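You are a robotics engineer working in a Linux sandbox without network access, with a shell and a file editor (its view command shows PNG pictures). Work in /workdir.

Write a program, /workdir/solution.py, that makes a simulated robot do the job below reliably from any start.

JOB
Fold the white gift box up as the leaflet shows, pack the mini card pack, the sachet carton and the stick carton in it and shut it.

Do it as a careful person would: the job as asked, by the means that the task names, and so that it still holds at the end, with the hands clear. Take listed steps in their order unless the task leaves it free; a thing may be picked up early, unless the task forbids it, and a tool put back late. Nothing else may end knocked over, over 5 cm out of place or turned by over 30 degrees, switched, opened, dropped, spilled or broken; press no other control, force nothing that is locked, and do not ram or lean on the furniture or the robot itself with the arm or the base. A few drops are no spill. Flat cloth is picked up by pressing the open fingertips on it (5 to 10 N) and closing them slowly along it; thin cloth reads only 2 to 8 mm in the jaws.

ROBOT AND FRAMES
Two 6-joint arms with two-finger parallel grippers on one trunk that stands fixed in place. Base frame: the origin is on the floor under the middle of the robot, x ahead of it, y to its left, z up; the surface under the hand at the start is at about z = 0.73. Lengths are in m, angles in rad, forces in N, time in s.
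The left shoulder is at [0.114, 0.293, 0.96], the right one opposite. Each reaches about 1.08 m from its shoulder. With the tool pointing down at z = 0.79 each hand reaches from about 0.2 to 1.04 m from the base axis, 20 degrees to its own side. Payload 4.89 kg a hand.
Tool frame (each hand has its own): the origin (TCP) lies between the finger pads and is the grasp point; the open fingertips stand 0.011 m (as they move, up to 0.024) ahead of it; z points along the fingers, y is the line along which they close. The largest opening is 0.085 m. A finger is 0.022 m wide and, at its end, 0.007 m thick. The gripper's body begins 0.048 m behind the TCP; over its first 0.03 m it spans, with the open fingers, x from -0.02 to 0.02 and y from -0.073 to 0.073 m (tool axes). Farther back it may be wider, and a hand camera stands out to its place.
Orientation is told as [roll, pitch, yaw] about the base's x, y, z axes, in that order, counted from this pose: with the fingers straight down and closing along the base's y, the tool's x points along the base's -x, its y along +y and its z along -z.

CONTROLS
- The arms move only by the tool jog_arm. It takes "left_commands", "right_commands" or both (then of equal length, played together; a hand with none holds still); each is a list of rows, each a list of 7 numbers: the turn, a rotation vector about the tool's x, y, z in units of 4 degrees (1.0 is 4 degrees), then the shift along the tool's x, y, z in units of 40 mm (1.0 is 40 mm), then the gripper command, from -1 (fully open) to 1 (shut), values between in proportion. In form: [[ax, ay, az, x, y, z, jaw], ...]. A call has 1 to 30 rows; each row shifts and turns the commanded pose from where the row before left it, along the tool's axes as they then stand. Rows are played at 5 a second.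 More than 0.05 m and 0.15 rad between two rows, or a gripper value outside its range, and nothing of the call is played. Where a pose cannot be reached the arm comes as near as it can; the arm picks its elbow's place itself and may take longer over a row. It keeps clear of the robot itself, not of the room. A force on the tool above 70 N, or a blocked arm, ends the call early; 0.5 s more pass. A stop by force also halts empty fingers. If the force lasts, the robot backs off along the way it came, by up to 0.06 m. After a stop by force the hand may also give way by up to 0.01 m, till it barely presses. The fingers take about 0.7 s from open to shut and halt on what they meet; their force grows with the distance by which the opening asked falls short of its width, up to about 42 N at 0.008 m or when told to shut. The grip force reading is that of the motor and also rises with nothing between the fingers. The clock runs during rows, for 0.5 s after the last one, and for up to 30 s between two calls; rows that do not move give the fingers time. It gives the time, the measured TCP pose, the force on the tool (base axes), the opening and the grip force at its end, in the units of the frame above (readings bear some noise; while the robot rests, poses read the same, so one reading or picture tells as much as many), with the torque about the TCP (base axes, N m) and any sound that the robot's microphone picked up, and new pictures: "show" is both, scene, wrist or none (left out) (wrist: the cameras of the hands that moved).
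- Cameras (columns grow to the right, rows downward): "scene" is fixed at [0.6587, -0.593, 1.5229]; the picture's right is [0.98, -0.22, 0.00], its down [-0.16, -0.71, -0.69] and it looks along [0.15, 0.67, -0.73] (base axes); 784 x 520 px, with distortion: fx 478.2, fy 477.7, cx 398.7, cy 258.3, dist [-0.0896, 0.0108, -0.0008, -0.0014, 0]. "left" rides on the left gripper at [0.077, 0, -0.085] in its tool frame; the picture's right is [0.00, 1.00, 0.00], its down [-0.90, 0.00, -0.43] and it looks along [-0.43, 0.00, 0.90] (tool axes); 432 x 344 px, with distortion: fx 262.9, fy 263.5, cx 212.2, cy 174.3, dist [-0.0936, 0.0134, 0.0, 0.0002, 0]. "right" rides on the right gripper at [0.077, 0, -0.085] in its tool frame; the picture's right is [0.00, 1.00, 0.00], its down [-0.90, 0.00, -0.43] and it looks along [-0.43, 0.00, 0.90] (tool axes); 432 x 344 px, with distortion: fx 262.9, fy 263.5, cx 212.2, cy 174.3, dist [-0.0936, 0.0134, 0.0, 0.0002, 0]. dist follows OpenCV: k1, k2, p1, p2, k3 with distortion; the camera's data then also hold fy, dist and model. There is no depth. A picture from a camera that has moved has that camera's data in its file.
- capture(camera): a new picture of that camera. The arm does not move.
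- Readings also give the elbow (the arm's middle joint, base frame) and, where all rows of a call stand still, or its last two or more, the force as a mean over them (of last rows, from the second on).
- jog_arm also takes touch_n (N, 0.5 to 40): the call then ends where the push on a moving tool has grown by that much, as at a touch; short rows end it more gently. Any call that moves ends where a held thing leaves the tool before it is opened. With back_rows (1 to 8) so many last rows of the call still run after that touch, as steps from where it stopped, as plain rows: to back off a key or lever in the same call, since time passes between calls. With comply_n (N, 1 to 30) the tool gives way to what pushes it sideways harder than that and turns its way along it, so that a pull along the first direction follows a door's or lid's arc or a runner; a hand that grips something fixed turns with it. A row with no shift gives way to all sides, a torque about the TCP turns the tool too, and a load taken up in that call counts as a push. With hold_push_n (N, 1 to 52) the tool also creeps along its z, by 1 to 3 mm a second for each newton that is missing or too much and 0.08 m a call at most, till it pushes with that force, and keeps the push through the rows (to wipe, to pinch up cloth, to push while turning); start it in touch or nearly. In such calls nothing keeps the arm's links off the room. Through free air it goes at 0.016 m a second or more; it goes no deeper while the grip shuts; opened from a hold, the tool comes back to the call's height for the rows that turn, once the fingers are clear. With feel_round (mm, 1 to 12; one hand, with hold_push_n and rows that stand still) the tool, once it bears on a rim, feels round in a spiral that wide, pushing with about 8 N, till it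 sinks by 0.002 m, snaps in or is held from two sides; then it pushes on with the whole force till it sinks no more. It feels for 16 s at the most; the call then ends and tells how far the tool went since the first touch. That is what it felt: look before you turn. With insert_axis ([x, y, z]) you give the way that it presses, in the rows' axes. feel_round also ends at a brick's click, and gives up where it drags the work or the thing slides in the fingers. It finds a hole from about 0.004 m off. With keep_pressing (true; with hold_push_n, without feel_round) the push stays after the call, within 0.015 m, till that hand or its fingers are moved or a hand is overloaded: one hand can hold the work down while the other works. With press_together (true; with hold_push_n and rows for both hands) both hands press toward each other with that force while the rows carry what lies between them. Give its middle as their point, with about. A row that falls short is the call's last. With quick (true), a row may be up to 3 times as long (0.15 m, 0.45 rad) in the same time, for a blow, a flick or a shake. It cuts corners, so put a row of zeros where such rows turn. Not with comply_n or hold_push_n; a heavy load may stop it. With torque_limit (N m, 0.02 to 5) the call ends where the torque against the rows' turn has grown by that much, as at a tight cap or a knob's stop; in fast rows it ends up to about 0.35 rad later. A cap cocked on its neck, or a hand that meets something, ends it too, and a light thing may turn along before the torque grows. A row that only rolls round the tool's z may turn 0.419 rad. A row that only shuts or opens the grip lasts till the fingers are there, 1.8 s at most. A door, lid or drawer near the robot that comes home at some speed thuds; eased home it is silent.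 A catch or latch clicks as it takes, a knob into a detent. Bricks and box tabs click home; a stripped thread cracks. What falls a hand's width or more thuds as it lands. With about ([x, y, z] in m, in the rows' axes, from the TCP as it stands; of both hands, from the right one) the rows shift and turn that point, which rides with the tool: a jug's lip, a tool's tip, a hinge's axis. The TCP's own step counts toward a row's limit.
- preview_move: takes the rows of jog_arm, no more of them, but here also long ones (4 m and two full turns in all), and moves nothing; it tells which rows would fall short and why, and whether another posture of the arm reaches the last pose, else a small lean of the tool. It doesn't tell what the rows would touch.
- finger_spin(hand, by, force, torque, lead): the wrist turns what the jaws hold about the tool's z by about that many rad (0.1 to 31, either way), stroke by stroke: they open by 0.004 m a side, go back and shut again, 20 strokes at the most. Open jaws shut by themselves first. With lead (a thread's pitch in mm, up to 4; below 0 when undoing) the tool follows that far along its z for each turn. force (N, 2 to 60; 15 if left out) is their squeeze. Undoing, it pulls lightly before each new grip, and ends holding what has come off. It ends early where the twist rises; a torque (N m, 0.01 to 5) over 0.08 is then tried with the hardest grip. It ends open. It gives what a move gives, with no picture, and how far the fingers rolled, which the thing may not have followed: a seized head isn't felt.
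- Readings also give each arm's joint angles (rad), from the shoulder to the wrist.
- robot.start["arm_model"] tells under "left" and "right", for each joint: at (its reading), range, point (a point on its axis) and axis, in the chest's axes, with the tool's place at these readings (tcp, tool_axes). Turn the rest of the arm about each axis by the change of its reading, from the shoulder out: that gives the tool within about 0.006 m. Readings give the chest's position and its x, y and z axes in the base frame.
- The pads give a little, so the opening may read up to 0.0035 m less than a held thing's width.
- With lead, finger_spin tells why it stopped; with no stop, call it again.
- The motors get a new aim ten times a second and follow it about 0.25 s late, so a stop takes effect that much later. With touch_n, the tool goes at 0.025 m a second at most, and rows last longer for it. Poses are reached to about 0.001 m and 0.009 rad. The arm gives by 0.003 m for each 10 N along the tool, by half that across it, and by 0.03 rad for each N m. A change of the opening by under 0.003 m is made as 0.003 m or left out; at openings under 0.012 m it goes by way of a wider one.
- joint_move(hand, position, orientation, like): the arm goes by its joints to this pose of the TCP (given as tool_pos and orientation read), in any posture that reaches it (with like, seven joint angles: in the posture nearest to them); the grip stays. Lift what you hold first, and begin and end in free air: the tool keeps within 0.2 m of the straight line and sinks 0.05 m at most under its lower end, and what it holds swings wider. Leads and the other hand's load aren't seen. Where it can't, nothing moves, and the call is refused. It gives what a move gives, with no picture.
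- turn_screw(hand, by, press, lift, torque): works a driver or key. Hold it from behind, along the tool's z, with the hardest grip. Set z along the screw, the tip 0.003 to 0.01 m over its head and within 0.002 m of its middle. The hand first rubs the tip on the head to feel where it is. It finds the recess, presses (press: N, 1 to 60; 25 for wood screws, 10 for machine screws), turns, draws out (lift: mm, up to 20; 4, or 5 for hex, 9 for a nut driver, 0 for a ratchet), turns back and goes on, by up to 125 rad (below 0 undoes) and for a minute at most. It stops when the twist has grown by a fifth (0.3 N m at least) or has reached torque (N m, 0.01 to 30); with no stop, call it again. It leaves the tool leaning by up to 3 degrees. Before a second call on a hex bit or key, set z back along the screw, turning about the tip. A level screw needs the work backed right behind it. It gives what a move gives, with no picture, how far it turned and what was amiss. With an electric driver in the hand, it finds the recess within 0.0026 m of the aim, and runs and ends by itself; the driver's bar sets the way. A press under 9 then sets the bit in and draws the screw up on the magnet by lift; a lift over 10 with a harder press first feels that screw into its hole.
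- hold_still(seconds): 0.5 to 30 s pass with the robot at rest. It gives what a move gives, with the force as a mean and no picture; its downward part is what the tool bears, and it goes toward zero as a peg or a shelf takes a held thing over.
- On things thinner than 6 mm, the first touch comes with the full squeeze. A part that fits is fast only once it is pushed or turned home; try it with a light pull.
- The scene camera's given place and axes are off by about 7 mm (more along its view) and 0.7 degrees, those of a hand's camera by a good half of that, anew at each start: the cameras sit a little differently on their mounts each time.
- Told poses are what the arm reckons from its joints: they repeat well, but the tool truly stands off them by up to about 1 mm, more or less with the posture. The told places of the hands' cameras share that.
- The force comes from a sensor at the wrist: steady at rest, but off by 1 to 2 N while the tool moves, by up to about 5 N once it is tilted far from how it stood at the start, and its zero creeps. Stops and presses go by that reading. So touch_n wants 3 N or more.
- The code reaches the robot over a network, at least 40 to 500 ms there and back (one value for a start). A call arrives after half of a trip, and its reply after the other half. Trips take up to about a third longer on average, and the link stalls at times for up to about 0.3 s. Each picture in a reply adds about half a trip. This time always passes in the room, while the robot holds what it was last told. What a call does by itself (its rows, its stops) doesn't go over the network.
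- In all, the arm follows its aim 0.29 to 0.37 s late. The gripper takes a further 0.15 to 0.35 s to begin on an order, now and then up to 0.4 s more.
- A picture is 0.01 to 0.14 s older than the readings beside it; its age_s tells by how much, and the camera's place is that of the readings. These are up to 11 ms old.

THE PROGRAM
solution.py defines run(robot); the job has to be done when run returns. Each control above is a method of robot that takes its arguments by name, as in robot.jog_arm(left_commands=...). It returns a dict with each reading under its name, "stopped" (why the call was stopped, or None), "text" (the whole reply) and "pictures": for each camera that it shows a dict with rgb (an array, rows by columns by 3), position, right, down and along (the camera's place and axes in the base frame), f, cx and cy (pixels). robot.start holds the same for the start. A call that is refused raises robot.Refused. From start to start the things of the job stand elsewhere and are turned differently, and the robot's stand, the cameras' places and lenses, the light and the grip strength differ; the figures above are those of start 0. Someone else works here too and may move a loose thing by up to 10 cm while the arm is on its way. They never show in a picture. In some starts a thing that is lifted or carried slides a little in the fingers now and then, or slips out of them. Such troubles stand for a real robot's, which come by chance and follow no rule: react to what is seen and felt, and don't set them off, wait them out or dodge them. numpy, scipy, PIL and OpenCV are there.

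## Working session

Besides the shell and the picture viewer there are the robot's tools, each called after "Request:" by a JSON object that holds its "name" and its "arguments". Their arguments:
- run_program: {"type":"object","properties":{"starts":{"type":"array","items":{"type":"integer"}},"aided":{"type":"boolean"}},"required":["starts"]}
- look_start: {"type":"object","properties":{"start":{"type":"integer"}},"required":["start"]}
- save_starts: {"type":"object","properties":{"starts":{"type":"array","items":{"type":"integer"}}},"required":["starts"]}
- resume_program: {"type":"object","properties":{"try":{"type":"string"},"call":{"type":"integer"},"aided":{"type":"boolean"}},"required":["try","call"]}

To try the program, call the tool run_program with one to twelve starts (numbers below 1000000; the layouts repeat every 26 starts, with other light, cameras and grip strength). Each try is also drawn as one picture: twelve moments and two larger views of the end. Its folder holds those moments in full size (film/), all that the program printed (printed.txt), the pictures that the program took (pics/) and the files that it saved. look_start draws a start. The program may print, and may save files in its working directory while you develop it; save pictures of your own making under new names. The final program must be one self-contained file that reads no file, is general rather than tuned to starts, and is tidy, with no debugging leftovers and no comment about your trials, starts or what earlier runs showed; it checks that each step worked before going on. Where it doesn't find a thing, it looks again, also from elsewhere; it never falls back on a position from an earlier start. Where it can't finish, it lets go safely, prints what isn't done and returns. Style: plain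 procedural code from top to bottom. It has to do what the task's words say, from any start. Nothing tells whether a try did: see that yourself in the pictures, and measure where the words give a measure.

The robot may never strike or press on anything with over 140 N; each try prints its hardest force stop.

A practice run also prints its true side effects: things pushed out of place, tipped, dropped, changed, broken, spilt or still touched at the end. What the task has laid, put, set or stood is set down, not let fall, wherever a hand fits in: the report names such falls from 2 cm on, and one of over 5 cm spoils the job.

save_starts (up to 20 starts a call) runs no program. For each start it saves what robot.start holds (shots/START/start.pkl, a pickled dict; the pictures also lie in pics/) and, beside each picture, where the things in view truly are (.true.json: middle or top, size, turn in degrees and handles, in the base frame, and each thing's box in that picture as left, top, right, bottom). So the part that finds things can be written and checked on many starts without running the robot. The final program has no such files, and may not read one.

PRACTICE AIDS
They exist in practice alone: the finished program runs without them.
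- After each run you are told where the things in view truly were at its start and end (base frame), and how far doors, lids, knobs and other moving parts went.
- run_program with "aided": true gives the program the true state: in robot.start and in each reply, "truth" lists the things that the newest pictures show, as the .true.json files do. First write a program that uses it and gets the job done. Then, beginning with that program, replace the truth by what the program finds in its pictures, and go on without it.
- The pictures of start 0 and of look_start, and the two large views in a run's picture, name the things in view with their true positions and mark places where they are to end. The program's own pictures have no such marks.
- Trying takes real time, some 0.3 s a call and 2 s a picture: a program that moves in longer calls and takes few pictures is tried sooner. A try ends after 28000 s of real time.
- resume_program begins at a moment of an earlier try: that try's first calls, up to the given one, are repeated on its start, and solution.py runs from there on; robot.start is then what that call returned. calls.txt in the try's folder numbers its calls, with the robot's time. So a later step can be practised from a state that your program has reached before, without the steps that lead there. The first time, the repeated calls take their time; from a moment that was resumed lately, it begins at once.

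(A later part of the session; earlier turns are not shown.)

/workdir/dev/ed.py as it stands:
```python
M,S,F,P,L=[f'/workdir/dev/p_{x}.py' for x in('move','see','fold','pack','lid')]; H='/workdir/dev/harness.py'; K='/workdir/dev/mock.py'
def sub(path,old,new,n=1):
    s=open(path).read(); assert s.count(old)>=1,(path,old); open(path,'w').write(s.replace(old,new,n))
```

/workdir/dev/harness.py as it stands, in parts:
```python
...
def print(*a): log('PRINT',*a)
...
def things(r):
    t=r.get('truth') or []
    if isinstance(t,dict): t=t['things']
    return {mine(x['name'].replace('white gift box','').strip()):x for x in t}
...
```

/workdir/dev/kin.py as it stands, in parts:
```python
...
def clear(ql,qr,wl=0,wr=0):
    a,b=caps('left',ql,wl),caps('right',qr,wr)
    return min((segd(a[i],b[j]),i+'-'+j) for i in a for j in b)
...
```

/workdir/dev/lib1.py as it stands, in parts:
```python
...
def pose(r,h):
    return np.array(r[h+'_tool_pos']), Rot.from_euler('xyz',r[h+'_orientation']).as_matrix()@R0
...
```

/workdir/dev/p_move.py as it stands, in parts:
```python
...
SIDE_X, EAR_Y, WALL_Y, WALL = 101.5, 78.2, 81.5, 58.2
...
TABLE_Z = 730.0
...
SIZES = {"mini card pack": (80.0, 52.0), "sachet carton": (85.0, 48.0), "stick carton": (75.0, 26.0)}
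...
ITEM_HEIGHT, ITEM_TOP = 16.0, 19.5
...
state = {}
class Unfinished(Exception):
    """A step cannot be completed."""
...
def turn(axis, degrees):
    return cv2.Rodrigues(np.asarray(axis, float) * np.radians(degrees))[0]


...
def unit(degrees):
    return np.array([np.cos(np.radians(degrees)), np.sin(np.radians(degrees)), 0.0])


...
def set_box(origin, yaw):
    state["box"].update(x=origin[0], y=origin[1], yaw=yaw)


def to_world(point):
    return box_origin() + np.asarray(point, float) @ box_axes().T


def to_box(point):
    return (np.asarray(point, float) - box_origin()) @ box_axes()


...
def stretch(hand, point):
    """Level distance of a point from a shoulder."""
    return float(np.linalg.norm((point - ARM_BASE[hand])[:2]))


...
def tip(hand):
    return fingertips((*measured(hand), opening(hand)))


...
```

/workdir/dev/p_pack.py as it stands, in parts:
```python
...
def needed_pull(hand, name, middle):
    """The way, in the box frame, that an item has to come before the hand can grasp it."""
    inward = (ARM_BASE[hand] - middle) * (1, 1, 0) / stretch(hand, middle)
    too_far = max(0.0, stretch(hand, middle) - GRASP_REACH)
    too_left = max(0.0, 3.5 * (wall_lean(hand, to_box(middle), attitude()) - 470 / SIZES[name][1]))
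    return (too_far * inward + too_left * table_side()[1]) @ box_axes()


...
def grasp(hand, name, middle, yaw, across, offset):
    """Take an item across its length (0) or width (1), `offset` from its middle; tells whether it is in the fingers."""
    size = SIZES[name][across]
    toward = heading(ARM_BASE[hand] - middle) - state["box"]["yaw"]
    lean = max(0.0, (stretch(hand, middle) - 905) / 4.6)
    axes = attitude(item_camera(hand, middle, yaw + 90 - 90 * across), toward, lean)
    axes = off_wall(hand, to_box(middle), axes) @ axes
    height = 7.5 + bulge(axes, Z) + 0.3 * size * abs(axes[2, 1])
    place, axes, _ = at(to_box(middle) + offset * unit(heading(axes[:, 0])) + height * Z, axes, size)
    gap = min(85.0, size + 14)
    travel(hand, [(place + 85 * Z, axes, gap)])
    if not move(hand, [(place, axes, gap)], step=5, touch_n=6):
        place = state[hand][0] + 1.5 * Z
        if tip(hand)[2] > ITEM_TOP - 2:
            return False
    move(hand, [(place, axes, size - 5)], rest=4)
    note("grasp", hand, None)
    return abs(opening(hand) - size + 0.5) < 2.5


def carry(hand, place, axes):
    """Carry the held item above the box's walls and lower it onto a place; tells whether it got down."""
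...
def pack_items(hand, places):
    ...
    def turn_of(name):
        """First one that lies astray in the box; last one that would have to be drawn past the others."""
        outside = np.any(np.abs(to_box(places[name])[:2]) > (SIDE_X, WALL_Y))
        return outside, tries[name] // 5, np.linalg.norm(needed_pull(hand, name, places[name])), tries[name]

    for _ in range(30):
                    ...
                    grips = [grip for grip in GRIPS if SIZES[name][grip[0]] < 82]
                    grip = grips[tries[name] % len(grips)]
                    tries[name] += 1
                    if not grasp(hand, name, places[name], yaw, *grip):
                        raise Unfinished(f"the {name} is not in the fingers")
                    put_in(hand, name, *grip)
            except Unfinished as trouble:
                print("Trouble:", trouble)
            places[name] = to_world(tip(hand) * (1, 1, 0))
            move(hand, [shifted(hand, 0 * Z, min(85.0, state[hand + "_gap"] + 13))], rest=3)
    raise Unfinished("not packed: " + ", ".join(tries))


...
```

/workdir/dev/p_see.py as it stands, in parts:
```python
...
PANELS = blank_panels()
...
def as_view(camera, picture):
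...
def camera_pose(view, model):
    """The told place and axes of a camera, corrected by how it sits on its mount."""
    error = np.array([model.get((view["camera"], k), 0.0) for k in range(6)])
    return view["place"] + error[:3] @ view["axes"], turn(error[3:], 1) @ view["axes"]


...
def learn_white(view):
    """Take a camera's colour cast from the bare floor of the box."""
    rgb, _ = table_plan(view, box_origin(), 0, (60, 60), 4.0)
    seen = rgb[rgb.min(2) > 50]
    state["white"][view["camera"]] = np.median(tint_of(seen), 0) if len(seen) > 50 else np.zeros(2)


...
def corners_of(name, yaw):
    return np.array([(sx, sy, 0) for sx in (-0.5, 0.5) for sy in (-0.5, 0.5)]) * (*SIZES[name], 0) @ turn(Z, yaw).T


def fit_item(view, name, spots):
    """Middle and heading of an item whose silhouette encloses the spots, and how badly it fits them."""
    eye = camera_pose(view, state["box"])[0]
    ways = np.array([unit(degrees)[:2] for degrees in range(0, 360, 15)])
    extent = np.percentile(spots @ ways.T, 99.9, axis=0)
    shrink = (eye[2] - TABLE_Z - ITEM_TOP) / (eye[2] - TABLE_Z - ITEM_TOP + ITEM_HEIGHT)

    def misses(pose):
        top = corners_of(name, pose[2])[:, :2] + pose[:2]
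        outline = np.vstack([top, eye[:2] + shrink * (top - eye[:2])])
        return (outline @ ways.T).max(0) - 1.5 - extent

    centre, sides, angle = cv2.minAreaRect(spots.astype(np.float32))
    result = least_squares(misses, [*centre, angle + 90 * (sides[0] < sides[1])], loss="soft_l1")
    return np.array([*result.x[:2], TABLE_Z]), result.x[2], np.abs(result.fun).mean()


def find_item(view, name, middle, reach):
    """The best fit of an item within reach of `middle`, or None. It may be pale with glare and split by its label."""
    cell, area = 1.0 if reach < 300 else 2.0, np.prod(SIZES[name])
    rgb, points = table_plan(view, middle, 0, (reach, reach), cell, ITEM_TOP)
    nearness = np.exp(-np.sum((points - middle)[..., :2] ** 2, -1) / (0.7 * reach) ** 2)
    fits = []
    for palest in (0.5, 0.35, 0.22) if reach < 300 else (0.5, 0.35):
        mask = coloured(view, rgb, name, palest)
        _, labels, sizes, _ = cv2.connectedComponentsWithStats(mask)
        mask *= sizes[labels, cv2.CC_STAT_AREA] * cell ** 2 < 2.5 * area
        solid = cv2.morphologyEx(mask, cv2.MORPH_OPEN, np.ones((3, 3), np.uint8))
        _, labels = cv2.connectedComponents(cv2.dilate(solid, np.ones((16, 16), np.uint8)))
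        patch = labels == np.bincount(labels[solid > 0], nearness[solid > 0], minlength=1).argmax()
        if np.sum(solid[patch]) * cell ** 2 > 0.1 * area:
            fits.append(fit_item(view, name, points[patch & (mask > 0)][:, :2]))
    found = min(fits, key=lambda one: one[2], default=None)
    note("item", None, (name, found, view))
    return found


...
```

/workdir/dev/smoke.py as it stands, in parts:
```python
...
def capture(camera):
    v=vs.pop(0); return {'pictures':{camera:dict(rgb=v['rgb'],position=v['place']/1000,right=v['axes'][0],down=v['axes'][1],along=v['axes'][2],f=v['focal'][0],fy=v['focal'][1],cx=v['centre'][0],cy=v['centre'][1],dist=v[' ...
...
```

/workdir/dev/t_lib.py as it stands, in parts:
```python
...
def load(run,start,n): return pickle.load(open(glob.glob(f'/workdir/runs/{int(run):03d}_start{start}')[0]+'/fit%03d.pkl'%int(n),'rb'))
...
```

View /tmp/m.png

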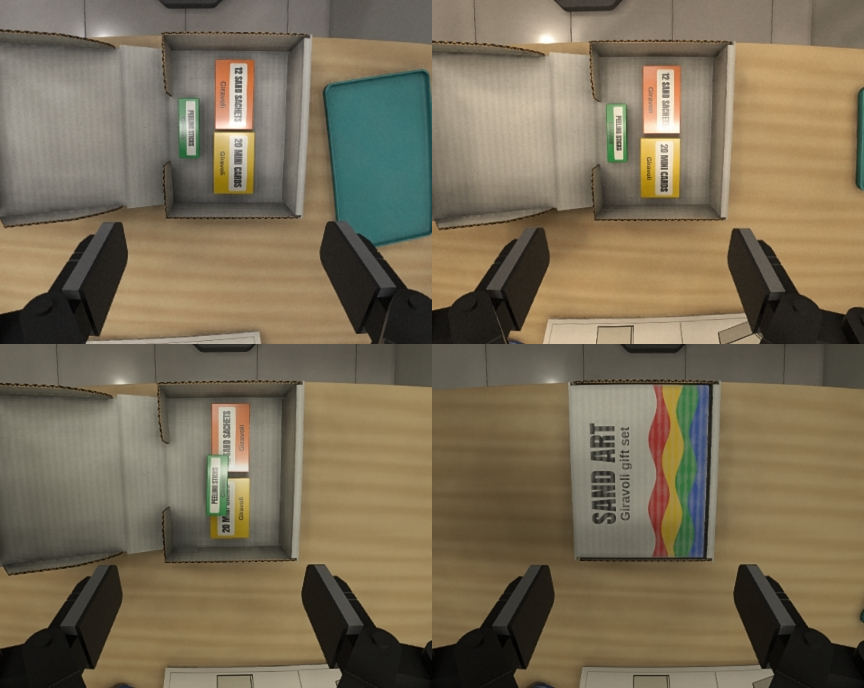

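```bash
cd /workdir && cat dev/p_move.py
```

```text
"""Fold the white gift box as the leaflet shows, pack the three items in it and shut it.

One hand holds the card down while the other folds. Creases spring back, so each
panel is folded past its place and held there. After each step a jointed model of
the box is fitted to a hand camera's picture to see where it is and how it stands.
"""
import re

import cv2
import numpy as np
from scipy.optimize import least_squares
from scipy.spatial.transform import Rotation

# Box frame, in mm: origin under the middle of the base, +x toward the side
# that faces the robot, +y toward the lid, +z up from the table.
SIDE_X, EAR_Y, WALL_Y, WALL = 101.5, 78.2, 81.5, 58.2
LID_Y, FLAP_Y, WING_X = 139.7, 292.6, 97.0
WING, FLAP, STRIP, INNER = 49.4, 49.4, 6.9, 54.6
HALF = 1.5
TABLE_Z = 730.0
X, Y, Z = np.eye(3)
ARM_BASE = {"left": np.array([60.0, 420.0, 960.0]), "right": np.array([60.0, -420.0, 960.0])}
WRIST_OFFSET = 134.0  # of the wrist from the upright plane of the arm

SIDE_LIMITS, EAR_LIMITS = (82, 98), (83, 101)  # degrees at which the front wall can roll over them
EDGE_INSET = 60.0    # from the table's edge to the base's middle, so that the near side stands out
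ELBOW_ROOM = 525.0   # that the left arm needs between the box and the table's left end
GRASP_REACH = 922.0  # from the shoulder, with the fingers about plumb
LANDING = 1.2        # mm a row at which a fingertip may meet the table
FORK = 70.0          # opening of the hand that shuts the lid

# Length and width of each item, and where it goes in the box.
SIZES = {"mini card pack": (80.0, 52.0), "sachet carton": (85.0, 48.0), "stick carton": (75.0, 26.0)}
SLOTS = {"mini card pack": (-45.0, -4.0), "sachet carton": (43.0, -4.0), "stick carton": (0.0, 54.0)}
ITEM_HEIGHT, ITEM_TOP = 16.0, 19.5
# Grips to try in turn: across an item's width (1) or length (0), and how far from its middle.
GRIPS = ((1, 0.0), (1, 0.0), (0, 0.0), (1, 22.0), (1, -22.0))
# Colours as the logarithms of red and of blue over green, counted from the white card's.
# The last two only keep other things from being taken for an item or the tray.
TINTS = {"mini card pack": (0.15, -1.42), "sachet carton": (0.57, -0.83), "stick carton": (-0.87, -0.44),
         "tray": (-0.54, 0.02), "blue": (-0.27, 0.27), "violet": (0.5, 0.3)}

state = {}


class Unfinished(Exception):
    """A step cannot be completed."""


# ---------------------------------------------------------------- geometry

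def turn(axis, degrees):
    return cv2.Rodrigues(np.asarray(axis, float) * np.radians(degrees))[0]


def heading(vector):
    return float(np.degrees(np.arctan2(vector[1], vector[0])))


def unit(degrees):
    return np.array([np.cos(np.radians(degrees)), np.sin(np.radians(degrees)), 0.0])


def wrap(degrees, period=360.0):
    return (degrees + period / 2) % period - period / 2


def attitude(camera=0.0, toward=0.0, lean=0.0):
    """Tool axes: camera on the side `camera`, top leaning by `lean` to the side `toward`."""
    return turn(unit(toward + 90), lean) @ turn(Z, camera) @ np.diag([1.0, -1.0, -1.0])


def box_origin():
    return np.array([state["box"]["x"], state["box"]["y"], TABLE_Z])


def box_axes():
    return turn(Z, state["box"]["yaw"])


def set_box(origin, yaw):
    state["box"].update(x=origin[0], y=origin[1], yaw=yaw)


def to_world(point):
    return box_origin() + np.asarray(point, float) @ box_axes().T


def to_box(point):
    return (np.asarray(point, float) - box_origin()) @ box_axes()


def shoulder_side(hand):
    return heading(to_box(ARM_BASE[hand]))


def stretch(hand, point):
    """Level distance of a point from a shoulder."""
    return float(np.linalg.norm((point - ARM_BASE[hand])[:2]))


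def table_side():
    """Direction from the robot into the table, and the one along its edge to the right."""
    return unit(state["inward"]), unit(state["inward"] - 90)


def wall_lean(hand, point, axes):
    """Degrees that the left hand must lean to the right for its wrist to stay short of the table's left end."""
    wrist = to_world(point - 253 * axes[:, 2])
    bearing = np.radians(heading(wrist - ARM_BASE[hand]) - state["inward"])
    slant = bearing + np.arcsin(min(1.0, WRIST_OFFSET / stretch(hand, wrist)))
    extent = 194 * np.cos(slant) - 60 * np.sin(slant) - wrist @ table_side()[1]
    return max(0.0, extent + 6 - state["left end"]) / 3.5 if hand == "left" else 0.0


def off_wall(hand, point, axes):
    """The turn, in the box frame, that gives a hand that lean."""
    return turn(table_side()[0] @ box_axes(), wall_lean(hand, point, axes))


def tip_length(opening):
    """How far the fingertips stand ahead of the TCP."""
    return np.sqrt(57.5 ** 2 - (opening / 2 - 5.7) ** 2) - 33.0


def bulge(axes, direction):
    """How far the shut fingertips reach from their middle along a direction."""
    return 11 * abs(axes[:, 0] @ direction) + 6.5 * abs(axes[:, 1] @ direction)


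# ---------------------------------------------------------------- motion

def measured(hand):
    reply = state["reply"]
    axes = Rotation.from_euler("xyz", reply[hand + "_orientation"]).as_matrix() @ np.diag([-1.0, 1.0, -1.0])
    return 1000 * np.array(reply[hand + "_tool_pos"]), axes


def opening(hand):
    return 1000 * state["reply"][hand + "_grip_width"]


def fingertips(waypoint):
    place, axes, gap = waypoint
    return to_box(place + axes[:, 2] * tip_length(gap))


def tip(hand):
    return fingertips((*measured(hand), opening(hand)))


def force(hand):
    """Force on the tool in box axes, counted from its last rest in free air."""
    return (np.array(state["reply"][hand + "_force"]) - state[hand + "_zero"]) @ box_axes()


def settle(hand):
    """Take the present pose and force of a free hand as its reference."""
    state[hand] = measured(hand)
    state[hand + "_zero"] = np.array(state["reply"][hand + "_force"])


def at(point, axes, gap=0.0):
    """Waypoint with the middle of the fingertips at a point of the box frame."""
    axes = box_axes() @ axes
    return to_world(point) - axes[:, 2] * tip_length(gap), axes, gap


def shifted(hand, shift, gap=None):
    place, axes = state[hand]
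    return place + box_axes() @ np.asarray(shift, float), axes, state[hand + "_gap"] if gap is None else gap


def lean_and_twist(hand, place, axes):
    """Split tool axes into a lean and a twist that never crosses the wrist's end stop."""
    up = -axes[:, 2]
    lean = unit(heading(up) + 90) * np.arccos(np.clip(up[2], -1, 1))
    twist = heading(Rotation.from_rotvec(-lean).apply(axes[:, 0]))
    inward = ARM_BASE[hand] - place - 242 * up
    offset = np.degrees(np.arcsin(min(1.0, WRIST_OFFSET / np.hypot(*inward[:2]))))
    middle = heading(inward) + (offset if hand == "left" else -offset)
    return np.append(lean, middle + wrap(twist - middle)), middle


def plan(hand, waypoints, step):
    """Rows of jog_arm through the waypoints, with the pose after each row."""
    place, axes = state[hand]
    rows, poses = [], []
    for goal, goal_axes, gap in waypoints:
        begin = place
        first, first_middle = lean_and_twist(hand, place, axes)
        last, last_middle = lean_and_twist(hand, goal, goal_axes)
        last[3] += wrap(last_middle - first_middle) - (last_middle - first_middle)
        if Rotation.from_matrix(axes.T @ goal_axes).magnitude() < 0.6:
            last[3] = first[3] + wrap(last[3] - first[3])
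        swing = np.linalg.norm(last[:3] - first[:3]) ** 2 + np.radians(last[3] - first[3]) ** 2
        count = max(1, int(np.ceil(max(np.linalg.norm(goal - begin) / step, np.sqrt(swing) / 0.125) - 1e-6)))
        for share in np.arange(1, count + 1) / count:
            mix = first + share * (last - first)
            new_axes = Rotation.from_rotvec(mix[:3]).as_matrix() @ attitude(mix[3])
            new_place = begin + share * (goal - begin)
            spin = Rotation.from_matrix(axes.T @ new_axes).as_rotvec(degrees=True)
            rows.append([*(spin / 4), *(axes.T @ (new_place - place) / 40), np.clip(1 - gap / 42.5, -1, 1)])
            place, axes = new_place, new_axes
            poses.append((place, axes, gap))
    return [[float(value) for value in row] for row in rows], poses


def take_reply(reply):
    state["reply"] = reply
    state["clicked"] |= bool(re.search(r"heard:.*click", reply["text"]))


def move(hand, waypoints, step=45.0, rest=0, carrying=False, **options):
    """Play the waypoints; tells whether the move ran to its end."""
    rows, poses = plan(hand, waypoints, step)
    rows += [[0.0] * 6 + rows[-1][6:]] * rest
    state[hand + "_gap"] = waypoints[-1][2]
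    for first in range(0, len(rows), 30):
        take_reply(state["robot"].jog_arm(**{hand + "_commands": rows[first:first + 30]}, **options))
        why = state["reply"]["stopped"]
        if why:
            state[hand] = measured(hand)
            if "left the tool" not in why:
                return False
            if carrying:
                raise Unfinished("the item slipped out of the fingers")
            row = re.search(r"row (\d+)", why)
            done = first + (int(row.group(1)) - 1 if row else 0)
            return move(hand, poses[min(done, len(poses) - 1):], step * 1.01, rest, **options)
    state[hand] = measured(hand) if "hold_push_n" in options else poses[-1][:2]
    return True


def wait(seconds):
    take_reply(state["robot"].hold_still(seconds=seconds))


def push(hand, waypoints, limit, step=45.0, rest=0):
    """Move against the card, and stop where it resists more than a crease does."""
    if not move(hand, waypoints, step, rest, touch_n=limit):
        raise Unfinished(f"the card jammed against the {hand} hand")


def travel(hand, waypoints, step=45.0):
    """Move through free air and make sure that the hand got there."""
    for allowed in (2.5, 5.0):
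        done = move(hand, waypoints, step, rest=1)
        settle(hand)
        waypoints = waypoints[-1:]
        place, axes = state[hand]
        askew = np.degrees(Rotation.from_matrix(axes.T @ waypoints[0][1]).magnitude())
        if not done:
            break
        if np.linalg.norm(place - waypoints[0][0]) < allowed and askew < allowed / 1.5:
            return
    raise Unfinished(f"the {hand} hand did not reach its place")


def rise(hand, height=130.0):
    """Waypoint straight above the present one."""
    place, axes = state[hand]
    return shifted(hand, Z * max(0.0, height - to_box(place + 24 * axes[:, 2])[2]))


def go_over(hand, point, axes, gap=0.0, height=130.0):
    """Rise, cross over and come down to a point of the box frame."""
    travel(hand, [rise(hand, height), at((point[0], point[1], max(height, point[2])), axes, gap), at(point, axes, gap)])


def unpin(hand):
    """Lift a hand off the card and draw it back along its fingers."""
    move(hand, [shifted(hand, 12 * Z), shifted(hand, 12 * Z - 25 * state[hand][1][:, 2] @ box_axes())], step=12, rest=1)
    settle(hand)


def pin(hand, x, y, axes, load=22.0, height=2 * HALF):
    """Hold the card down with shut fingertips until the hand is moved again."""
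    level = height + bulge(axes, Z)
    state["pinning"] = hand
    go_over(hand, (x, y, level + 5), axes)
    move(hand, [at((x, y, level - 8 - 25 * (1 + axes[2, 2])), axes)], step=2 * LANDING)
    move(hand, [shifted(hand, 0 * Z)], rest=3, hold_push_n=load, keep_pressing=True)
    note("pin", hand, None)
    set_box(to_world(0.85 * (tip(hand) - (x, y, 0))), state["box"]["yaw"])
    if force(hand)[2] < 0.5 * load or tip(hand)[2] > level + 5:
        raise Unfinished("the card could not be held down")


def leaning_left(lean, toward=-45.0):
    """Axes for the left hand that lean to the near front, camera up and clear of the wrist's stop."""
    return attitude(min(toward + 180, shoulder_side("left") + 165), toward, lean)


def stow(hand):
    """Take a hand back in front of its own shoulder."""
    direction = state["inward"] - 15
    home = ARM_BASE[hand] + 380 * unit(direction)
    if np.linalg.norm(measured(hand)[0] - home) > 10:
        travel(hand, [rise(hand), (home, attitude(direction + 180), state[hand + "_gap"])])


def clear_hands():
    """Lift both hands off the work, the holding one last, and take the left one aside."""
    for hand in sorted(ARM_BASE, key=lambda name: name == state.get("pinning")):
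        if tip(hand)[2] > 140:
            continue
        unpin(hand)
        point, axes = np.array([250, -220, 150]), attitude(shoulder_side(hand))
        aside = [at(point, off_wall(hand, point, axes) @ axes)] if hand == "left" else []
        travel(hand, [rise(hand, 150), *aside])
```

```bash
cd /workdir && cat dev/t_wide.py | head -40; cat dev/harness.py | head -90; cat dev/mk; grep -n "" runs/081_start5224/calls.txt | sed -n '232,270p' | tr '\n' ';'; ls runs/081_start5224/pics/*.png | tail -75 | head -34 | xargs -n1 basename | tr '\n' ' '; cat runs/081_start5224/pics/305_left.json
```

```text
"t_wide: find_item in every start's first scene picture"
exec(open('/workdir/dev/t_lib.py').read())
from PIL import Image
def truth(lay):
    T={}
    for f in glob.glob(f'/workdir/shots/{lay}/pics/*.true.json'):
        d=json.load(open(f)); d=d if isinstance(d,list) else d.get('things',d)
        for t in d: T[t['name']]=t
    return T
def pic(path,cam):
    j=json.load(open(path[:-4]+'.json')); j['rgb']=np.array(Image.open(path).convert('RGB')); return as_view(cam,j)
def starts():
    seen={}
    for d in sorted(glob.glob('/workdir/runs/*_start*'))+glob.glob('/workdir/shots/*'):
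        s=int(re.search(r'(\d+)$',d).group(1)); p=d+'/pics/000_scene.png'
        if os.path.exists(p) and (s not in seen) and ('shots' in d or os.path.exists(d+'/pics/000_left.png')): seen[s]=p
    return seen
import os
SRC=open('/workdir/dev/p_see.py').read(); FI=SRC[SRC.index('def find_item('):SRC.index('def find_table_edge')]
variants={a:FI.replace('int(16 / cell)',f'int({a[:2]} / cell)').replace('else (0.5,)','else '+a[2:]) for a in sys.argv[1:]}
S=starts(); res={a:[] for a in variants}
for s,p in sorted(S.items()):
    T=truth(s%26); b=T['white gift box']
    state.update(box={**dict.fromkeys(PANELS,0.),'x':b['centre'][0]*1000,'y':b['centre'][1]*1000,'yaw':b['yaw']},white={})
    v=pic(p,'scene'); learn_white(v)
    for a,src in variants.items():
        exec(src)
        for n in SIZES:
            f=find_item(v,n,box_origin(),700); c=np.array(T[n]['centre'])*1000 if n in T else None
            if c is None: continue
            res[a].append((s,n[:2],f[2] if f else 99,np.linalg.norm((f[0]-c)[:2]) if f else 999))
print(len(S),'starts')
for a,r in res.items():
    print('--',a)
    for n in('mi','sa','st'):
        x=np.array([q[2:] for q in r if q[1]==n]); ok=x[:,1]<80
        print(n,'resid pct50/90/max',np.percentile(x[ok,0],[50,90,100]),'err',np.percentile(x[ok,1],[50,90,100]),'wrong:',[(q[0],round(float(q[2]),1),round(q[3])) for q in r if q[1]==n and q[3]>=80 or q[1]==n and q[2]>6])
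# ---- DEV
import sys,pickle,traceback,time,builtins
np.set_printoptions(precision=1,suppress=True,linewidth=200)
LOG=open('log.txt','w'); FITS=[]
def log(*a): builtins.print(*a,file=LOG,flush=True)
def print(*a): log('PRINT',*a)
NAMES={'side':'side','ear':'ear'}
def mine(k): return k.replace('right','near').replace('left','far').replace('lid wing','wing').replace('lid flap','flap')
def short(k): return ''.join(w[0] for w in k.split()) if k not in('flap','far wing') else {'flap':'fl','far wing':'fwg'}[k]
REF={'':(0,0),'near side':(130.6,0),'far side':(-130.6,0),'lid':(0,216.3),'back wall':(0,110.8),'front wall':(0,-110.7),'flap':(0,317.3),'inner wall':(0,-174.9)}
def things(r):
    t=r.get('truth') or []
    if isinstance(t,dict): t=t['things']
    return {mine(x['name'].replace('white gift box','').strip()):x for x in t}
def angles(r): return ' '.join(short(k)+':%.0f'%v['now'] for k,v in things(r).items() if 'now' in v and abs(v['now'])>0.9)
def truth_pose(T):
    A=[];B=[]
    if '' not in T: return None
    for k,v in REF.items():
        if k in T and abs(T[k].get('now',0))<1 and T[k]['centre'][2]<0.7325: A.append(v);B.append(T[k]['centre'][:2])
    if len(A)<2: return np.r_[np.array(T['']['centre'][:2])*1000,730],T['']['yaw']
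    A=np.array(A,float);B=np.array(B)*1000
    yaw=np.degrees(np.angle(np.sum(((B-B.mean(0))@[1,1j])*np.conj((A-A.mean(0))@[1,1j]))))
    return np.r_[B.mean(0)-turn(Z,yaw)[:2,:2]@A.mean(0),730],yaw
def peek():
    h=state['robot']; return h.jog_arm(left_commands=[[0]*6+[float(np.clip(1-state['left_gap']/42.5,-1,1))]],right_commands=[[0]*6+[float(np.clip(1-state['right_gap']/42.5,-1,1))]],show='both')
def snap(camera):
    r=state['robot'].capture(camera=camera); v=as_view(camera,r['pictures'][camera]); v['T']=things(r); return v
def slim(v): return {**{k:x for k,x in v.items() if k!='shades'},'rgb':v['rgb'].astype(np.uint8)}
def versus(T,m,panels=()):
    p=truth_pose(T); o=''
    if p: o='err %s %.1f'%((((m['x'],m['y'],730)-p[0])@turn(Z,m['yaw']))[:2],wrap(m['yaw']-p[1]))
    for k in PANELS:
        t=T.get(k,{}).get('now')
        if k in panels or (t is not None and abs(t-m[k])>5): o+=' %s:%.0f/%s'%(short(k),m[k],'?' if t is None else '%.0f'%t)
    return o
def keep(*a): FITS.append(a); pickle.dump(a,open('fit%03d.pkl'%len(FITS),'wb')); return len(FITS)
def note(tag,hand,cam='scene'):
    r=state['reply']
    if hand is None:
        b=state['box']
        if tag=='fit':
            v,panels,m=cam; n=keep(tag,slim(v),panels,dict(b),m)
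            log(f" fit{n} t{r['time']:.0f} moved",to_box((m['x'],m['y'],730))[:2],'%.1f'%wrap(m['yaw']-b['yaw']),'sh%.2f'%share_seen(v,m),versus(v.get('T',{}),m,panels))
        elif tag=='survey':
            n=keep(tag,[slim(v) for v in cam],dict(b)); log(f' survey{n}',box_origin()[:2],'%.0f'%b['yaw'],np.round([share_seen(v,b) for v in cam],2).tolist(),versus(cam[0].get('T',{}),b))
        elif tag=='item':
            name,f,v=cam; t=v.get('T',{}).get(name)
            if not f or f[2]>16:
                if t and in_sight(v,project(v,1000*np.array(t['centre']))) and sys._getframe(2).f_code.co_name!='is_packed': log(' item',name[:4],v['camera'][0],'none',keep(tag,slim(v),name,dict(b)))
                return
            if not any(x[0]=='item' and np.array_equal(x[1]['place'],v['place']) and v['camera']!='scene' for x in FITS[-1:]): keep(tag,slim(v),name,dict(b))
            log(f' item{len(FITS)}',name[:4],v['camera'][0],to_box(f[0])[:2].round(),'r%.1f'%f[2],*(['err',(f[0]-1000*np.array(t['centre']))[:2],'%.0f'%wrap(f[1]-t['yaw'],180),'z%.0f'%(t['centre'][2]*1000)] if t else []))
        elif tag=='amiss':
            if cam: log(' AMISS',cam)
        else: log(' '+tag,np.round(cam,2).tolist())
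        return
    e=(measured(hand)[0]-state[hand][0])@box_axes(); a=''
    if cam and VERB: a=angles(state['robot'].capture(camera=hand))
    if VERB or tag in QUIET: log(f"{tag} {hand[0]} t{r['time']:.0f}",tip(hand).round(),'e',e,'F',force(hand).round(),'w%.1f'%opening(hand),a)
QUIET={'grasp','set','seat','pinch'}
_move=move
def move(hand,waypoints,*a,**k):
    ok=_move(hand,waypoints,*a,**k); r=state['reply']
    snd=[l[:80] for l in r['text'].split('\n') if 'sound' in l or 'heard' in l]
    if snd: log('   ',*snd)
    if not ok: log('   stop',hand[0],tip(hand).round(),'F',force(hand).round(),r['stopped'][:70])
    return ok
_travel=travel
def travel(hand,waypoints,*a,**k):
    try: _travel(hand,waypoints,*a,**k)
    except Unfinished:
        log('   MISS',[f.name for f in traceback.extract_stack()[-4:-1]],fingertips(waypoints[-1]).round(),'got',tip(hand).round(),'%.0f'%np.degrees(Rotation.from_matrix(state[hand][1].T@waypoints[-1][1]).magnitude()),'q',np.degrees(state['reply'][hand+'_joint angles']).round()); raise
def run(robot):
    robot_start=robot.start; t0=time.time()
    begin(robot); state.update(pickle.loads(SAVED) if SAVED else {})
    if 'table' in state: state['inward'],state['edge']=state['table']; state.setdefault('left end',795.)
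    try:
        for s in STAGES:
            log('==',s,'t%.0f'%state['reply']['time'],time.strftime('%H:%M:%S'),'cpu%.0f'%time.process_time()); globals()[s]()
            wait(0.5); r=state['reply']
            pickle.dump((r['time'],{k:v for k,v in state.items() if k not in('robot','reply')}),open(s+'.pkl','wb'))
        log('DONE t%.0f'%r['time'],time.strftime('%H:%M:%S'))
    except Exception as e:
        log('FAIL',repr(e)[:200],[f'{f.name}:{f.lineno}' for f in traceback.extract_tb(e.__traceback__)][1:])
        for h in('left','right'): log(h,tip(h),'e',(measured(h)[0]-state[h][0])@box_axes(),'F',force(h),'q',np.degrees(state['reply'][h+'_joint angles']).round())
        log(state['reply']['text'][:200].split('\n')[0]); log(angles(peek()))
#!/usr/bin/env python
"dev/mk stage1,stage2 [run_no after_stage] [v=N]"
import sys,glob,pickle,os
os.chdir('/workdir')
a=[x for x in sys.argv[1:] if '=' not in x]; o=dict(x.split('=') for x in sys.argv[1:] if '=' in x)
parts=[p for p in('move','see','fold','pack','lid','run') if os.path.exists(f'dev/p_{p}.py') and p not in o.get('skip','')]
s='\n'.join(open(f'dev/p_{p}.py').read() for p in parts); saved=None
if len(a)>1:
    d=glob.glob(f'runs/{int(a[1]):03d}_start'+o.get('s','*'))[0]; t,st=pickle.load(open(f'{d}/{a[2]}.pkl','rb')); saved=pickle.dumps(st)
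    c=[l.split() for l in open(d+'/calls.txt')]; n=min(c,key=lambda l:(round(abs(float(l[1])-t),1),l[3]=='capture'))
    print('resume',os.path.basename(d),n)
s+=f"\nVERB={o.get('v',1)}\nSAVED={saved!r}\nSTAGES={a[0].split(',')!r}\n"+open('dev/harness.py').read()
if os.path.exists('dev/extra.py'): s+=open('dev/extra.py').read()
open('solution.py','w').write(s); compile(s,'s','exec')
232:232 774.8 s capture;233:233 777.9 s jog_arm;234:234 778.4 s capture;235:235 780.6 s jog_arm;236:236 781.1 s capture;237:237 784.3 s jog_arm;238:238 784.8 s capture;239:239 789.5 s jog_arm;240:240 790.0 s capture;241:241 792.1 s jog_arm;242:242 792.6 s capture;243:243 794.8 s jog_arm;244:244 799.3 s jog_arm;245:245 801.7 s jog_arm;246:246 808.9 s jog_arm;247:247 811.2 s jog_arm;248:248 813.7 s jog_arm;249:249 814.3 s capture;250:250 817.4 s jog_arm;251:251 817.9 s capture;252:252 820.3 s jog_arm;253:253 820.8 s capture;254:254 822.9 s jog_arm;255:255 823.4 s capture;256:256 826.4 s jog_arm;257:257 826.8 s capture;258:258 829.0 s jog_arm;259:259 829.4 s capture;260:260 833.4 s jog_arm;261:261 833.9 s capture;262:262 836.1 s jog_arm;263:263 836.6 s capture;264:264 839.5 s jog_arm;265:265 840.0 s capture;266:266 842.5 s jog_arm;267:267 846.4 s jog_arm;268:268 848.7 s jog_arm;269:269 851.4 s jog_arm;270:270 851.9 s capture;126_right.png 151_right.png 158_right.png 178_right.png 198_right.png 213_right.png 227_right.png 234_right.png 235_scene.png 236_scene.png 237_scene.png 240_left.png 242_left.png 244_left.png 246_left.png 248_left.png 257_left.png 259_left.png 261_left.png 263_left.png 265_left.png 267_left.png 277_left.png 279_left.png 281_left.png 283_left.png 285_left.png 287_left.png 295_left.png 297_left.png 299_left.png 301_left.png 303_left.png 305_left.png {"position": [0.6364, -0.0493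, 0.9271], "right": [0.0172, 0.9999, -0.0004], "down": [0.9014, -0.0154, 0.4327], "along": [0.4327, -0.0078, -0.9015], "f": 262.9, "cx": 212.2, "cy": 174.3, "fy": 263.5, "dist": [-0.0936, 0.0134, 0.0, 0.0002, 0], "model": "radial", "age_s": 0.028}
```

```bash
cd /workdir && cat > dev/t_level.py <<'EOF'
"t_level: residuals of flat and raised item fits in the close wrist pictures of runs"
exec(open('/workdir/dev/t_lib.py').read())
from PIL import Image
import os,pickle
def pic(path,cam):
    j=json.load(open(path[:-4]+'.json')); j['rgb']=np.array(Image.open(path).convert('RGB')); return as_view(cam,j)
def fit_item2(view,name,spots,raised):
    eye = camera_pose(view, state["box"])[0]
    ways = np.array([unit(degrees)[:2] for degrees in range(0, 360, 15)])
    extent = np.percentile(spots @ ways.T, 99.9, axis=0)
    drop=eye[2]-TABLE_Z-ITEM_TOP
    scales=drop/(drop-raised+np.array([0,ITEM_HEIGHT]))
    def misses(pose):
        top = corners_of(name, pose[2])[:, :2] + pose[:2]
        outline = eye[:2]+np.vstack([s*(top-eye[:2]) for s in scales])
        return (outline @ ways.T).max(0) - 1.5 - extent
    centre, sides, angle = cv2.minAreaRect(spots.astype(np.float32))
    result = least_squares(misses, [*centre, angle + 90 * (sides[0] < sides[1])], loss="soft_l1")
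    return np.array([*result.x[:2], TABLE_Z+raised]), result.x[2], np.abs(result.fun).mean()
G=[]
def fit_item(view,name,spots,*a):
    f=[fit_item2(view,name,spots,r) for r in(0,16)]; G.append(f); return f[0]
def one(D):
    out=[]; state.update(box={**dict.fromkeys(PANELS,0.),'x':0,'y':0,'yaw':0},white={})
    ps=sorted(glob.glob(D+'/pics/*.png')); k=max(i for i,p in enumerate(ps) if 'scene' in p and int(os.path.basename(p)[:3])<300)
    for p in ps[k+1:]:
        cam=p.split('_')[-1][:-4]
        if cam=='scene': continue
        v=pic(p,cam)
        if cam not in state['white']:
            c=v['place']+v['axes'][2]*(730-v['place'][2])/v['axes'][2][2]; set_box(c,0); learn_white(v)
        ax=v['axes']; tz=0.43*-ax[1]+0.9*ax[2]; tx=-0.9*ax[1]-0.43*ax[2]
        tcp=v['place']-77*tx+85*tz; h=tcp[2]-730
        if h>200: continue
        mid=tcp+tz*(730-tcp[2])/tz[2]
        for n in SIZES:
            G.clear(); f=find_item(v,n,mid,130)
            if f and np.linalg.norm(f[0]-mid)<20:
                out.append((p[5:].replace('/pics',''),n[:2],round(h),min(g[0][2] for g in G),min(g[1][2] for g in G),min(G,key=lambda g:g[1][2])[1][0].round(1).tolist()))
    return out
from multiprocessing import Pool
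Ds=[d for a in sys.argv[1:] for d in sorted(glob.glob(f'runs/{a}*')) if os.path.isdir(d)]
with Pool(2) as p: R=sum(p.map(one,Ds),[])
pickle.dump(R,open('/tmp/level.pkl','wb'))
x=np.array([r[2:5] for r in R]); print(len(R))
for lo,hi in((0,140),(140,200)):
    m=(x[:,0]>lo)&(x[:,0]<=hi); print(lo,m.sum(),'flat',np.percentile(x[m,1],[10,50,90,99]).round(2),'raised',np.percentile(x[m,2],[1,10,50,90]).round(2))
for r in R:
    if r[4]<r[3]+0.3: print(r[0],r[1],r[2],'%.2f %.2f'%r[3:5],r[5])
EOF
OMP_NUM_THREADS=1 timeout 570 python dev/t_level.py 077 079 080 081 | tail -80
```

```text
594
0 328 flat [0.4 0.7 3.8 4. ] raised [0.8 1.1 3.2 5. ]
140 266 flat [0.4 0.6 1.2 2.2] raised [0.7 1.2 2.2 3.4]
077_start111/275_left.png st 182 1.28 0.90 [764.7, 445.5, 746.0]
077_start111/277_left.png st 113 1.46 1.64 [764.6, 445.8, 746.0]
077_start113/303_right.png sa 112 77.15 72.02 [908.2, -194.6, 746.0]
077_start119/248_left.png mi 182 0.80 1.04 [872.5, 333.0, 746.0]
077_start119/250_left.png mi 112 1.50 1.51 [871.9, 333.1, 746.0]
077_start119/281_left.png sa 182 1.02 0.65 [640.3, -22.0, 746.0]
077_start119/288_left.png st 182 1.71 0.74 [807.7, 350.7, 746.0]
077_start119/290_left.png st 112 2.10 1.08 [807.5, 350.8, 746.0]
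077_start138/288_left.png st 183 1.15 1.16 [926.8, 394.0, 746.0]
079_start109/282_left.png st 183 1.29 0.90 [775.1, 406.6, 746.0]
079_start110/287_left.png st 181 1.35 1.01 [923.5, 428.8, 746.0]
079_start118/288_left.png st 179 1.12 1.09 [663.7, 581.5, 746.0]
079_start121/273_left.png st 183 1.54 0.68 [827.6, 310.4, 746.0]
079_start121/275_left.png st 112 2.12 0.98 [826.8, 310.7, 746.0]
079_start121/292_left.png sa 180 1.04 0.98 [788.2, 449.6, 746.0]
079_start121/294_left.png sa 110 1.72 1.52 [788.1, 449.9, 746.0]
079_start121/318_left.png sa 182 0.99 1.28 [642.4, -25.5, 746.0]
080_start125/280_left.png st 181 1.14 1.31 [812.0, 413.5, 746.0]
080_start130/284_left.png st 184 1.37 0.94 [788.9, 344.4, 746.0]
080_start130/286_left.png st 112 1.57 1.54 [788.1, 345.0, 746.0]
080_start134/239_right.png st 182 1.36 0.88 [873.9, -121.7, 746.0]
080_start134/241_right.png st 112 1.54 1.61 [872.2, -121.8, 746.0]
080_start139/302_right.png sa 112 77.17 72.05 [911.9, -199.3, 746.0]
081_start5213/280_left.png sa 182 0.97 1.27 [689.2, -29.4, 746.0]
081_start5213/286_left.png st 181 1.38 0.85 [917.5, 405.5, 746.0]
081_start5213/288_left.png st 112 1.51 1.62 [916.2, 406.3, 746.0]
081_start5216/287_left.png sa 182 1.04 1.15 [638.7, -24.5, 746.0]
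081_start5216/293_left.png st 182 1.21 1.03 [785.9, 506.3, 746.0]
081_start5220/254_right.png mi 112 1.36 1.61 [747.5, -296.8, 746.0]
081_start5220/284_right.png sa 182 1.17 1.32 [526.5, -377.7, 746.0]
081_start5220/290_right.png st 182 1.69 0.65 [803.9, -334.4, 746.0]
081_start5220/292_right.png st 112 2.04 1.11 [802.8, -334.5, 746.0]
081_start5224/285_left.png st 182 1.49 0.91 [915.8, 528.4, 746.0]
081_start5224/287_left.png st 112 1.73 1.39 [914.2, 528.1, 746.0]
081_start5224/299_left.png st 112 3.82 0.81 [704.2, -48.0, 746.0]
081_start5224/301_left.png st 113 3.98 0.99 [704.2, -47.6, 746.0]
081_start5224/303_left.png st 112 4.00 1.00 [702.9, -47.3, 746.0]
081_start5224/305_left.png st 112 3.95 0.99 [702.9, -47.2, 746.0]
081_start5224/307_left.png st 112 3.85 0.95 [705.2, -48.8, 746.0]
081_start5224/309_left.png st 112 3.89 0.99 [705.2, -48.2, 746.0]
081_start5224/312_left.png st 113 3.97 0.94 [703.9, -47.5, 746.0]
081_start5224/319_left.png st 183 2.84 0.73 [703.7, -46.1, 746.0]
081_start5224/321_left.png st 112 3.82 0.82 [704.5, -47.7, 746.0]
081_start5224/323_left.png st 112 3.93 0.92 [704.4, -47.7, 746.0]
081_start5224/325_left.png st 113 3.97 0.97 [702.9, -47.1, 746.0]
081_start5224/327_left.png st 112 4.03 1.06 [703.2, -47.7, 746.0]
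081_start5224/329_left.png st 112 3.78 0.94 [705.4, -48.2, 746.0]
081_start5224/331_left.png st 112 3.95 1.06 [705.8, -48.6, 746.0]
081_start5224/333_left.png st 112 4.00 0.97 [704.1, -47.6, 746.0]
081_start5224/341_left.png st 182 2.69 0.60 [703.5, -46.3, 746.0]
081_start5224/343_left.png st 112 3.83 0.81 [704.5, -47.5, 746.0]
081_start5224/345_left.png st 112 3.89 0.88 [704.4, -47.9, 746.0]
081_start5224/347_left.png st 112 4.00 1.00 [703.2, -47.0, 746.0]
081_start5224/349_left.png st 113 4.03 1.07 [702.9, -47.3, 746.0]
081_start5224/351_left.png st 113 3.90 0.91 [705.3, -48.5, 746.0]
081_start5224/353_left.png st 113 3.95 1.05 [705.8, -48.3, 746.0]
081_start5224/355_left.png st 112 3.87 0.84 [704.3, -47.5, 746.0]
081_start5224/365_left.png st 112 3.88 0.87 [703.9, -47.9, 746.0]
081_start5224/367_left.png st 112 4.08 1.09 [704.2, -47.5, 746.0]
081_start5224/369_left.png st 113 4.00 1.01 [703.7, -46.9, 746.0]
081_start5224/371_left.png st 112 4.03 1.06 [702.9, -47.1, 746.0]
081_start5224/373_left.png st 112 3.88 0.99 [705.6, -48.5, 746.0]
081_start5224/375_left.png st 113 3.98 1.04 [705.7, -48.3, 746.0]
081_start5224/377_left.png st 112 4.01 0.99 [704.2, -47.2, 746.0]
081_start5224/386_left.png st 112 3.99 0.99 [704.2, -47.6, 746.0]
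081_start5224/388_left.png st 112 3.99 0.98 [704.3, -47.4, 746.0]
081_start5224/390_left.png st 111 4.02 1.01 [703.5, -46.8, 746.0]
081_start5224/393_left.png st 112 3.92 0.94 [703.2, -47.4, 746.0]
081_start5224/395_left.png st 112 3.88 0.91 [705.8, -48.7, 746.0]
081_start5224/397_left.png st 113 3.90 1.00 [706.1, -48.4, 746.0]
081_start5224/399_left.png st 112 3.96 0.96 [704.2, -47.2, 746.0]
```

```bash
cd /workdir && cat > /tmp/e2.py <<'EOF'
exec(open('/workdir/dev/ed.py').read())
sub(S,'''def fit_item(view, name, spots):
    """Middle and heading of an item whose silhouette encloses the spots, and how badly it fits them."""''','''def fit_item(view, name, spots, raised):
    """Foot and heading of an item, lying `raised` high, whose silhouette encloses the spots, and how badly it fits."""''')
sub(S,'''    shrink = (eye[2] - TABLE_Z - ITEM_TOP) / (eye[2] - TABLE_Z - ITEM_TOP + ITEM_HEIGHT)
''','''    depth = eye[2] - TABLE_Z - ITEM_TOP
''')
sub(S,'''        top = corners_of(name, pose[2])[:, :2] + pose[:2]
        outline = np.vstack([top, eye[:2] + shrink * (top - eye[:2])])
''','''        corners = corners_of(name, pose[2])[:, :2] + pose[:2] - eye[:2]
        outline = eye[:2] + np.vstack([corners * depth / (depth - raised + down) for down in (0, ITEM_HEIGHT)])
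''')
sub(S,'''np.array([*result.x[:2], TABLE_Z]), result.x[2]''','''np.array([*result.x[:2], TABLE_Z + raised]), result.x[2]''')
sub(S,'''    """The best fit of an item within reach of `middle`, or None. It may be pale with glare and split by its label."""
    cell, area = 1.0 if reach < 300 else 2.0, np.prod(SIZES[name])
''','''    """The best fit of an item within reach of `middle`, or None.

    It may be pale with glare and split by its label. From close by, its size tells whether it lies on another.
    """
    close, area = reach < 300, np.prod(SIZES[name])
    cell, levels = (1.0, (0.0, ITEM_HEIGHT)) if close else (2.0, (0.0,))
''')
sub(S,'''(0.5, 0.35, 0.22) if reach < 300 else''','''(0.5, 0.35, 0.22) if close else''')
sub(S,'''            fits.append(fit_item(view, name, points[patch & (mask > 0)][:, :2]))
    found = min(fits, key=lambda one: one[2], default=None)
''','''            fits += [fit_item(view, name, points[patch & (mask > 0)][:, :2], raised) for raised in levels]
    found = min(fits, key=lambda one: 1.3 + 1.5 * one[2] if one[0][2] > TABLE_Z else one[2], default=None)
''')
sub(P,'''        if tip(hand)[2] > ITEM_TOP - 2:''','''        if tip(hand)[2] > to_box(middle)[2] + ITEM_TOP - 2:''')
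sub(P,'''        """First one that lies astray in the box; last one that would have to be drawn past the others."""
        outside = np.any(np.abs(to_box(places[name])[:2]) > (SIDE_X, WALL_Y))
        return outside, tries[name] // 5, np.linalg.norm(needed_pull(hand, name, places[name])), tries[name]
''','''        """First one that may lie on another, or astray in the box; last one that must be drawn past the others."""
        x, y, raised = to_box(places[name])
        pull = np.linalg.norm(needed_pull(hand, name, places[name]))
        return raised < ITEM_HEIGHT / 2, abs(x) > SIDE_X or abs(y) > WALL_Y, tries[name] // 5, pull, tries[name]
''')
sub(P,'''            places[name] = to_world(tip(hand) * (1, 1, 0))''','''            places[name] = to_world((*tip(hand)[:2], ITEM_HEIGHT))''')
EOF
python /tmp/e2.py; cat dev/ALL; cat dev/last; ls runs/*/lift_lid.pkl | tail -30 | tr '\n' ' '
```

```text
survey,fold_sides,fold_ears,fold_front,fold_lid_panels,lift_lid,pack,shut_box
cd /workdir; for d in $(ls -d runs/* | tail -${1:-1}); do echo "#### $d"; cat $d/log.txt | sed 's/  */ /g; s/\[ /[/g; s/ \]/]/g; s/\. / /g; s/\.\]/]/g' | sed 's/ stopped in row/ row/; s/(\(left\|right\) hand): the force on the tool//' | grep -E "${2:-.}" | cut -c1-${3:-170}; done
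runs/051_start46/lift_lid.pkl runs/051_start49/lift_lid.pkl runs/051_start51/lift_lid.pkl runs/051_start53/lift_lid.pkl runs/051_start66/lift_lid.pkl runs/069_start52/lift_lid.pkl runs/069_start57/lift_lid.pkl runs/069_start59/lift_lid.pkl runs/069_start63/lift_lid.pkl runs/069_start64/lift_lid.pkl runs/069_start65/lift_lid.pkl runs/069_start67/lift_lid.pkl runs/069_start68/lift_lid.pkl runs/070_start54/lift_lid.pkl runs/070_start55/lift_lid.pkl runs/070_start56/lift_lid.pkl runs/070_start61/lift_lid.pkl runs/070_start72/lift_lid.pkl runs/070_start74/lift_lid.pkl runs/070_start77/lift_lid.pkl runs/070_start79/lift_lid.pkl runs/076_start54/lift_lid.pkl runs/076_start56/lift_lid.pkl runs/076_start57/lift_lid.pkl runs/076_start63/lift_lid.pkl runs/076_start72/lift_lid.pkl runs/076_start74/lift_lid.pkl runs/076_start86/lift_lid.pkl runs/078_start111/lift_lid.pkl runs/078_start92/lift_lid.pkl 
```

```bash
cd /workdir && cat > dev/extra.py <<'EOF'

_put_in=put_in; DID=[]
def put_in(hand,name,across,offset):
    if DID: return _put_in(hand,name,across,offset)
    DID.append(name); T=things(peek_scene())
    low=min((n for n in SIZES if n!=name and n in T and n!='stick carton'),key=lambda n:stretch(hand,1000*np.array(T[n]['centre'])))
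    place,axes=state[hand]; c=1000*np.array(T[low]['centre']); log('STACK',name,'on',low)
    carry(hand,np.r_[c[:2]+(3,-3),place[2]+16],turn(Z,20)@axes)
    raise Unfinished('test: left on top')
def peek_scene(): return state['robot'].capture(camera='scene')
EOF
dev/mk pack,shut_box 76 lift_lid s=54 v=0
```

```text
resume 076_start54 ['195', '627.1', 's', 'hold_still']
```

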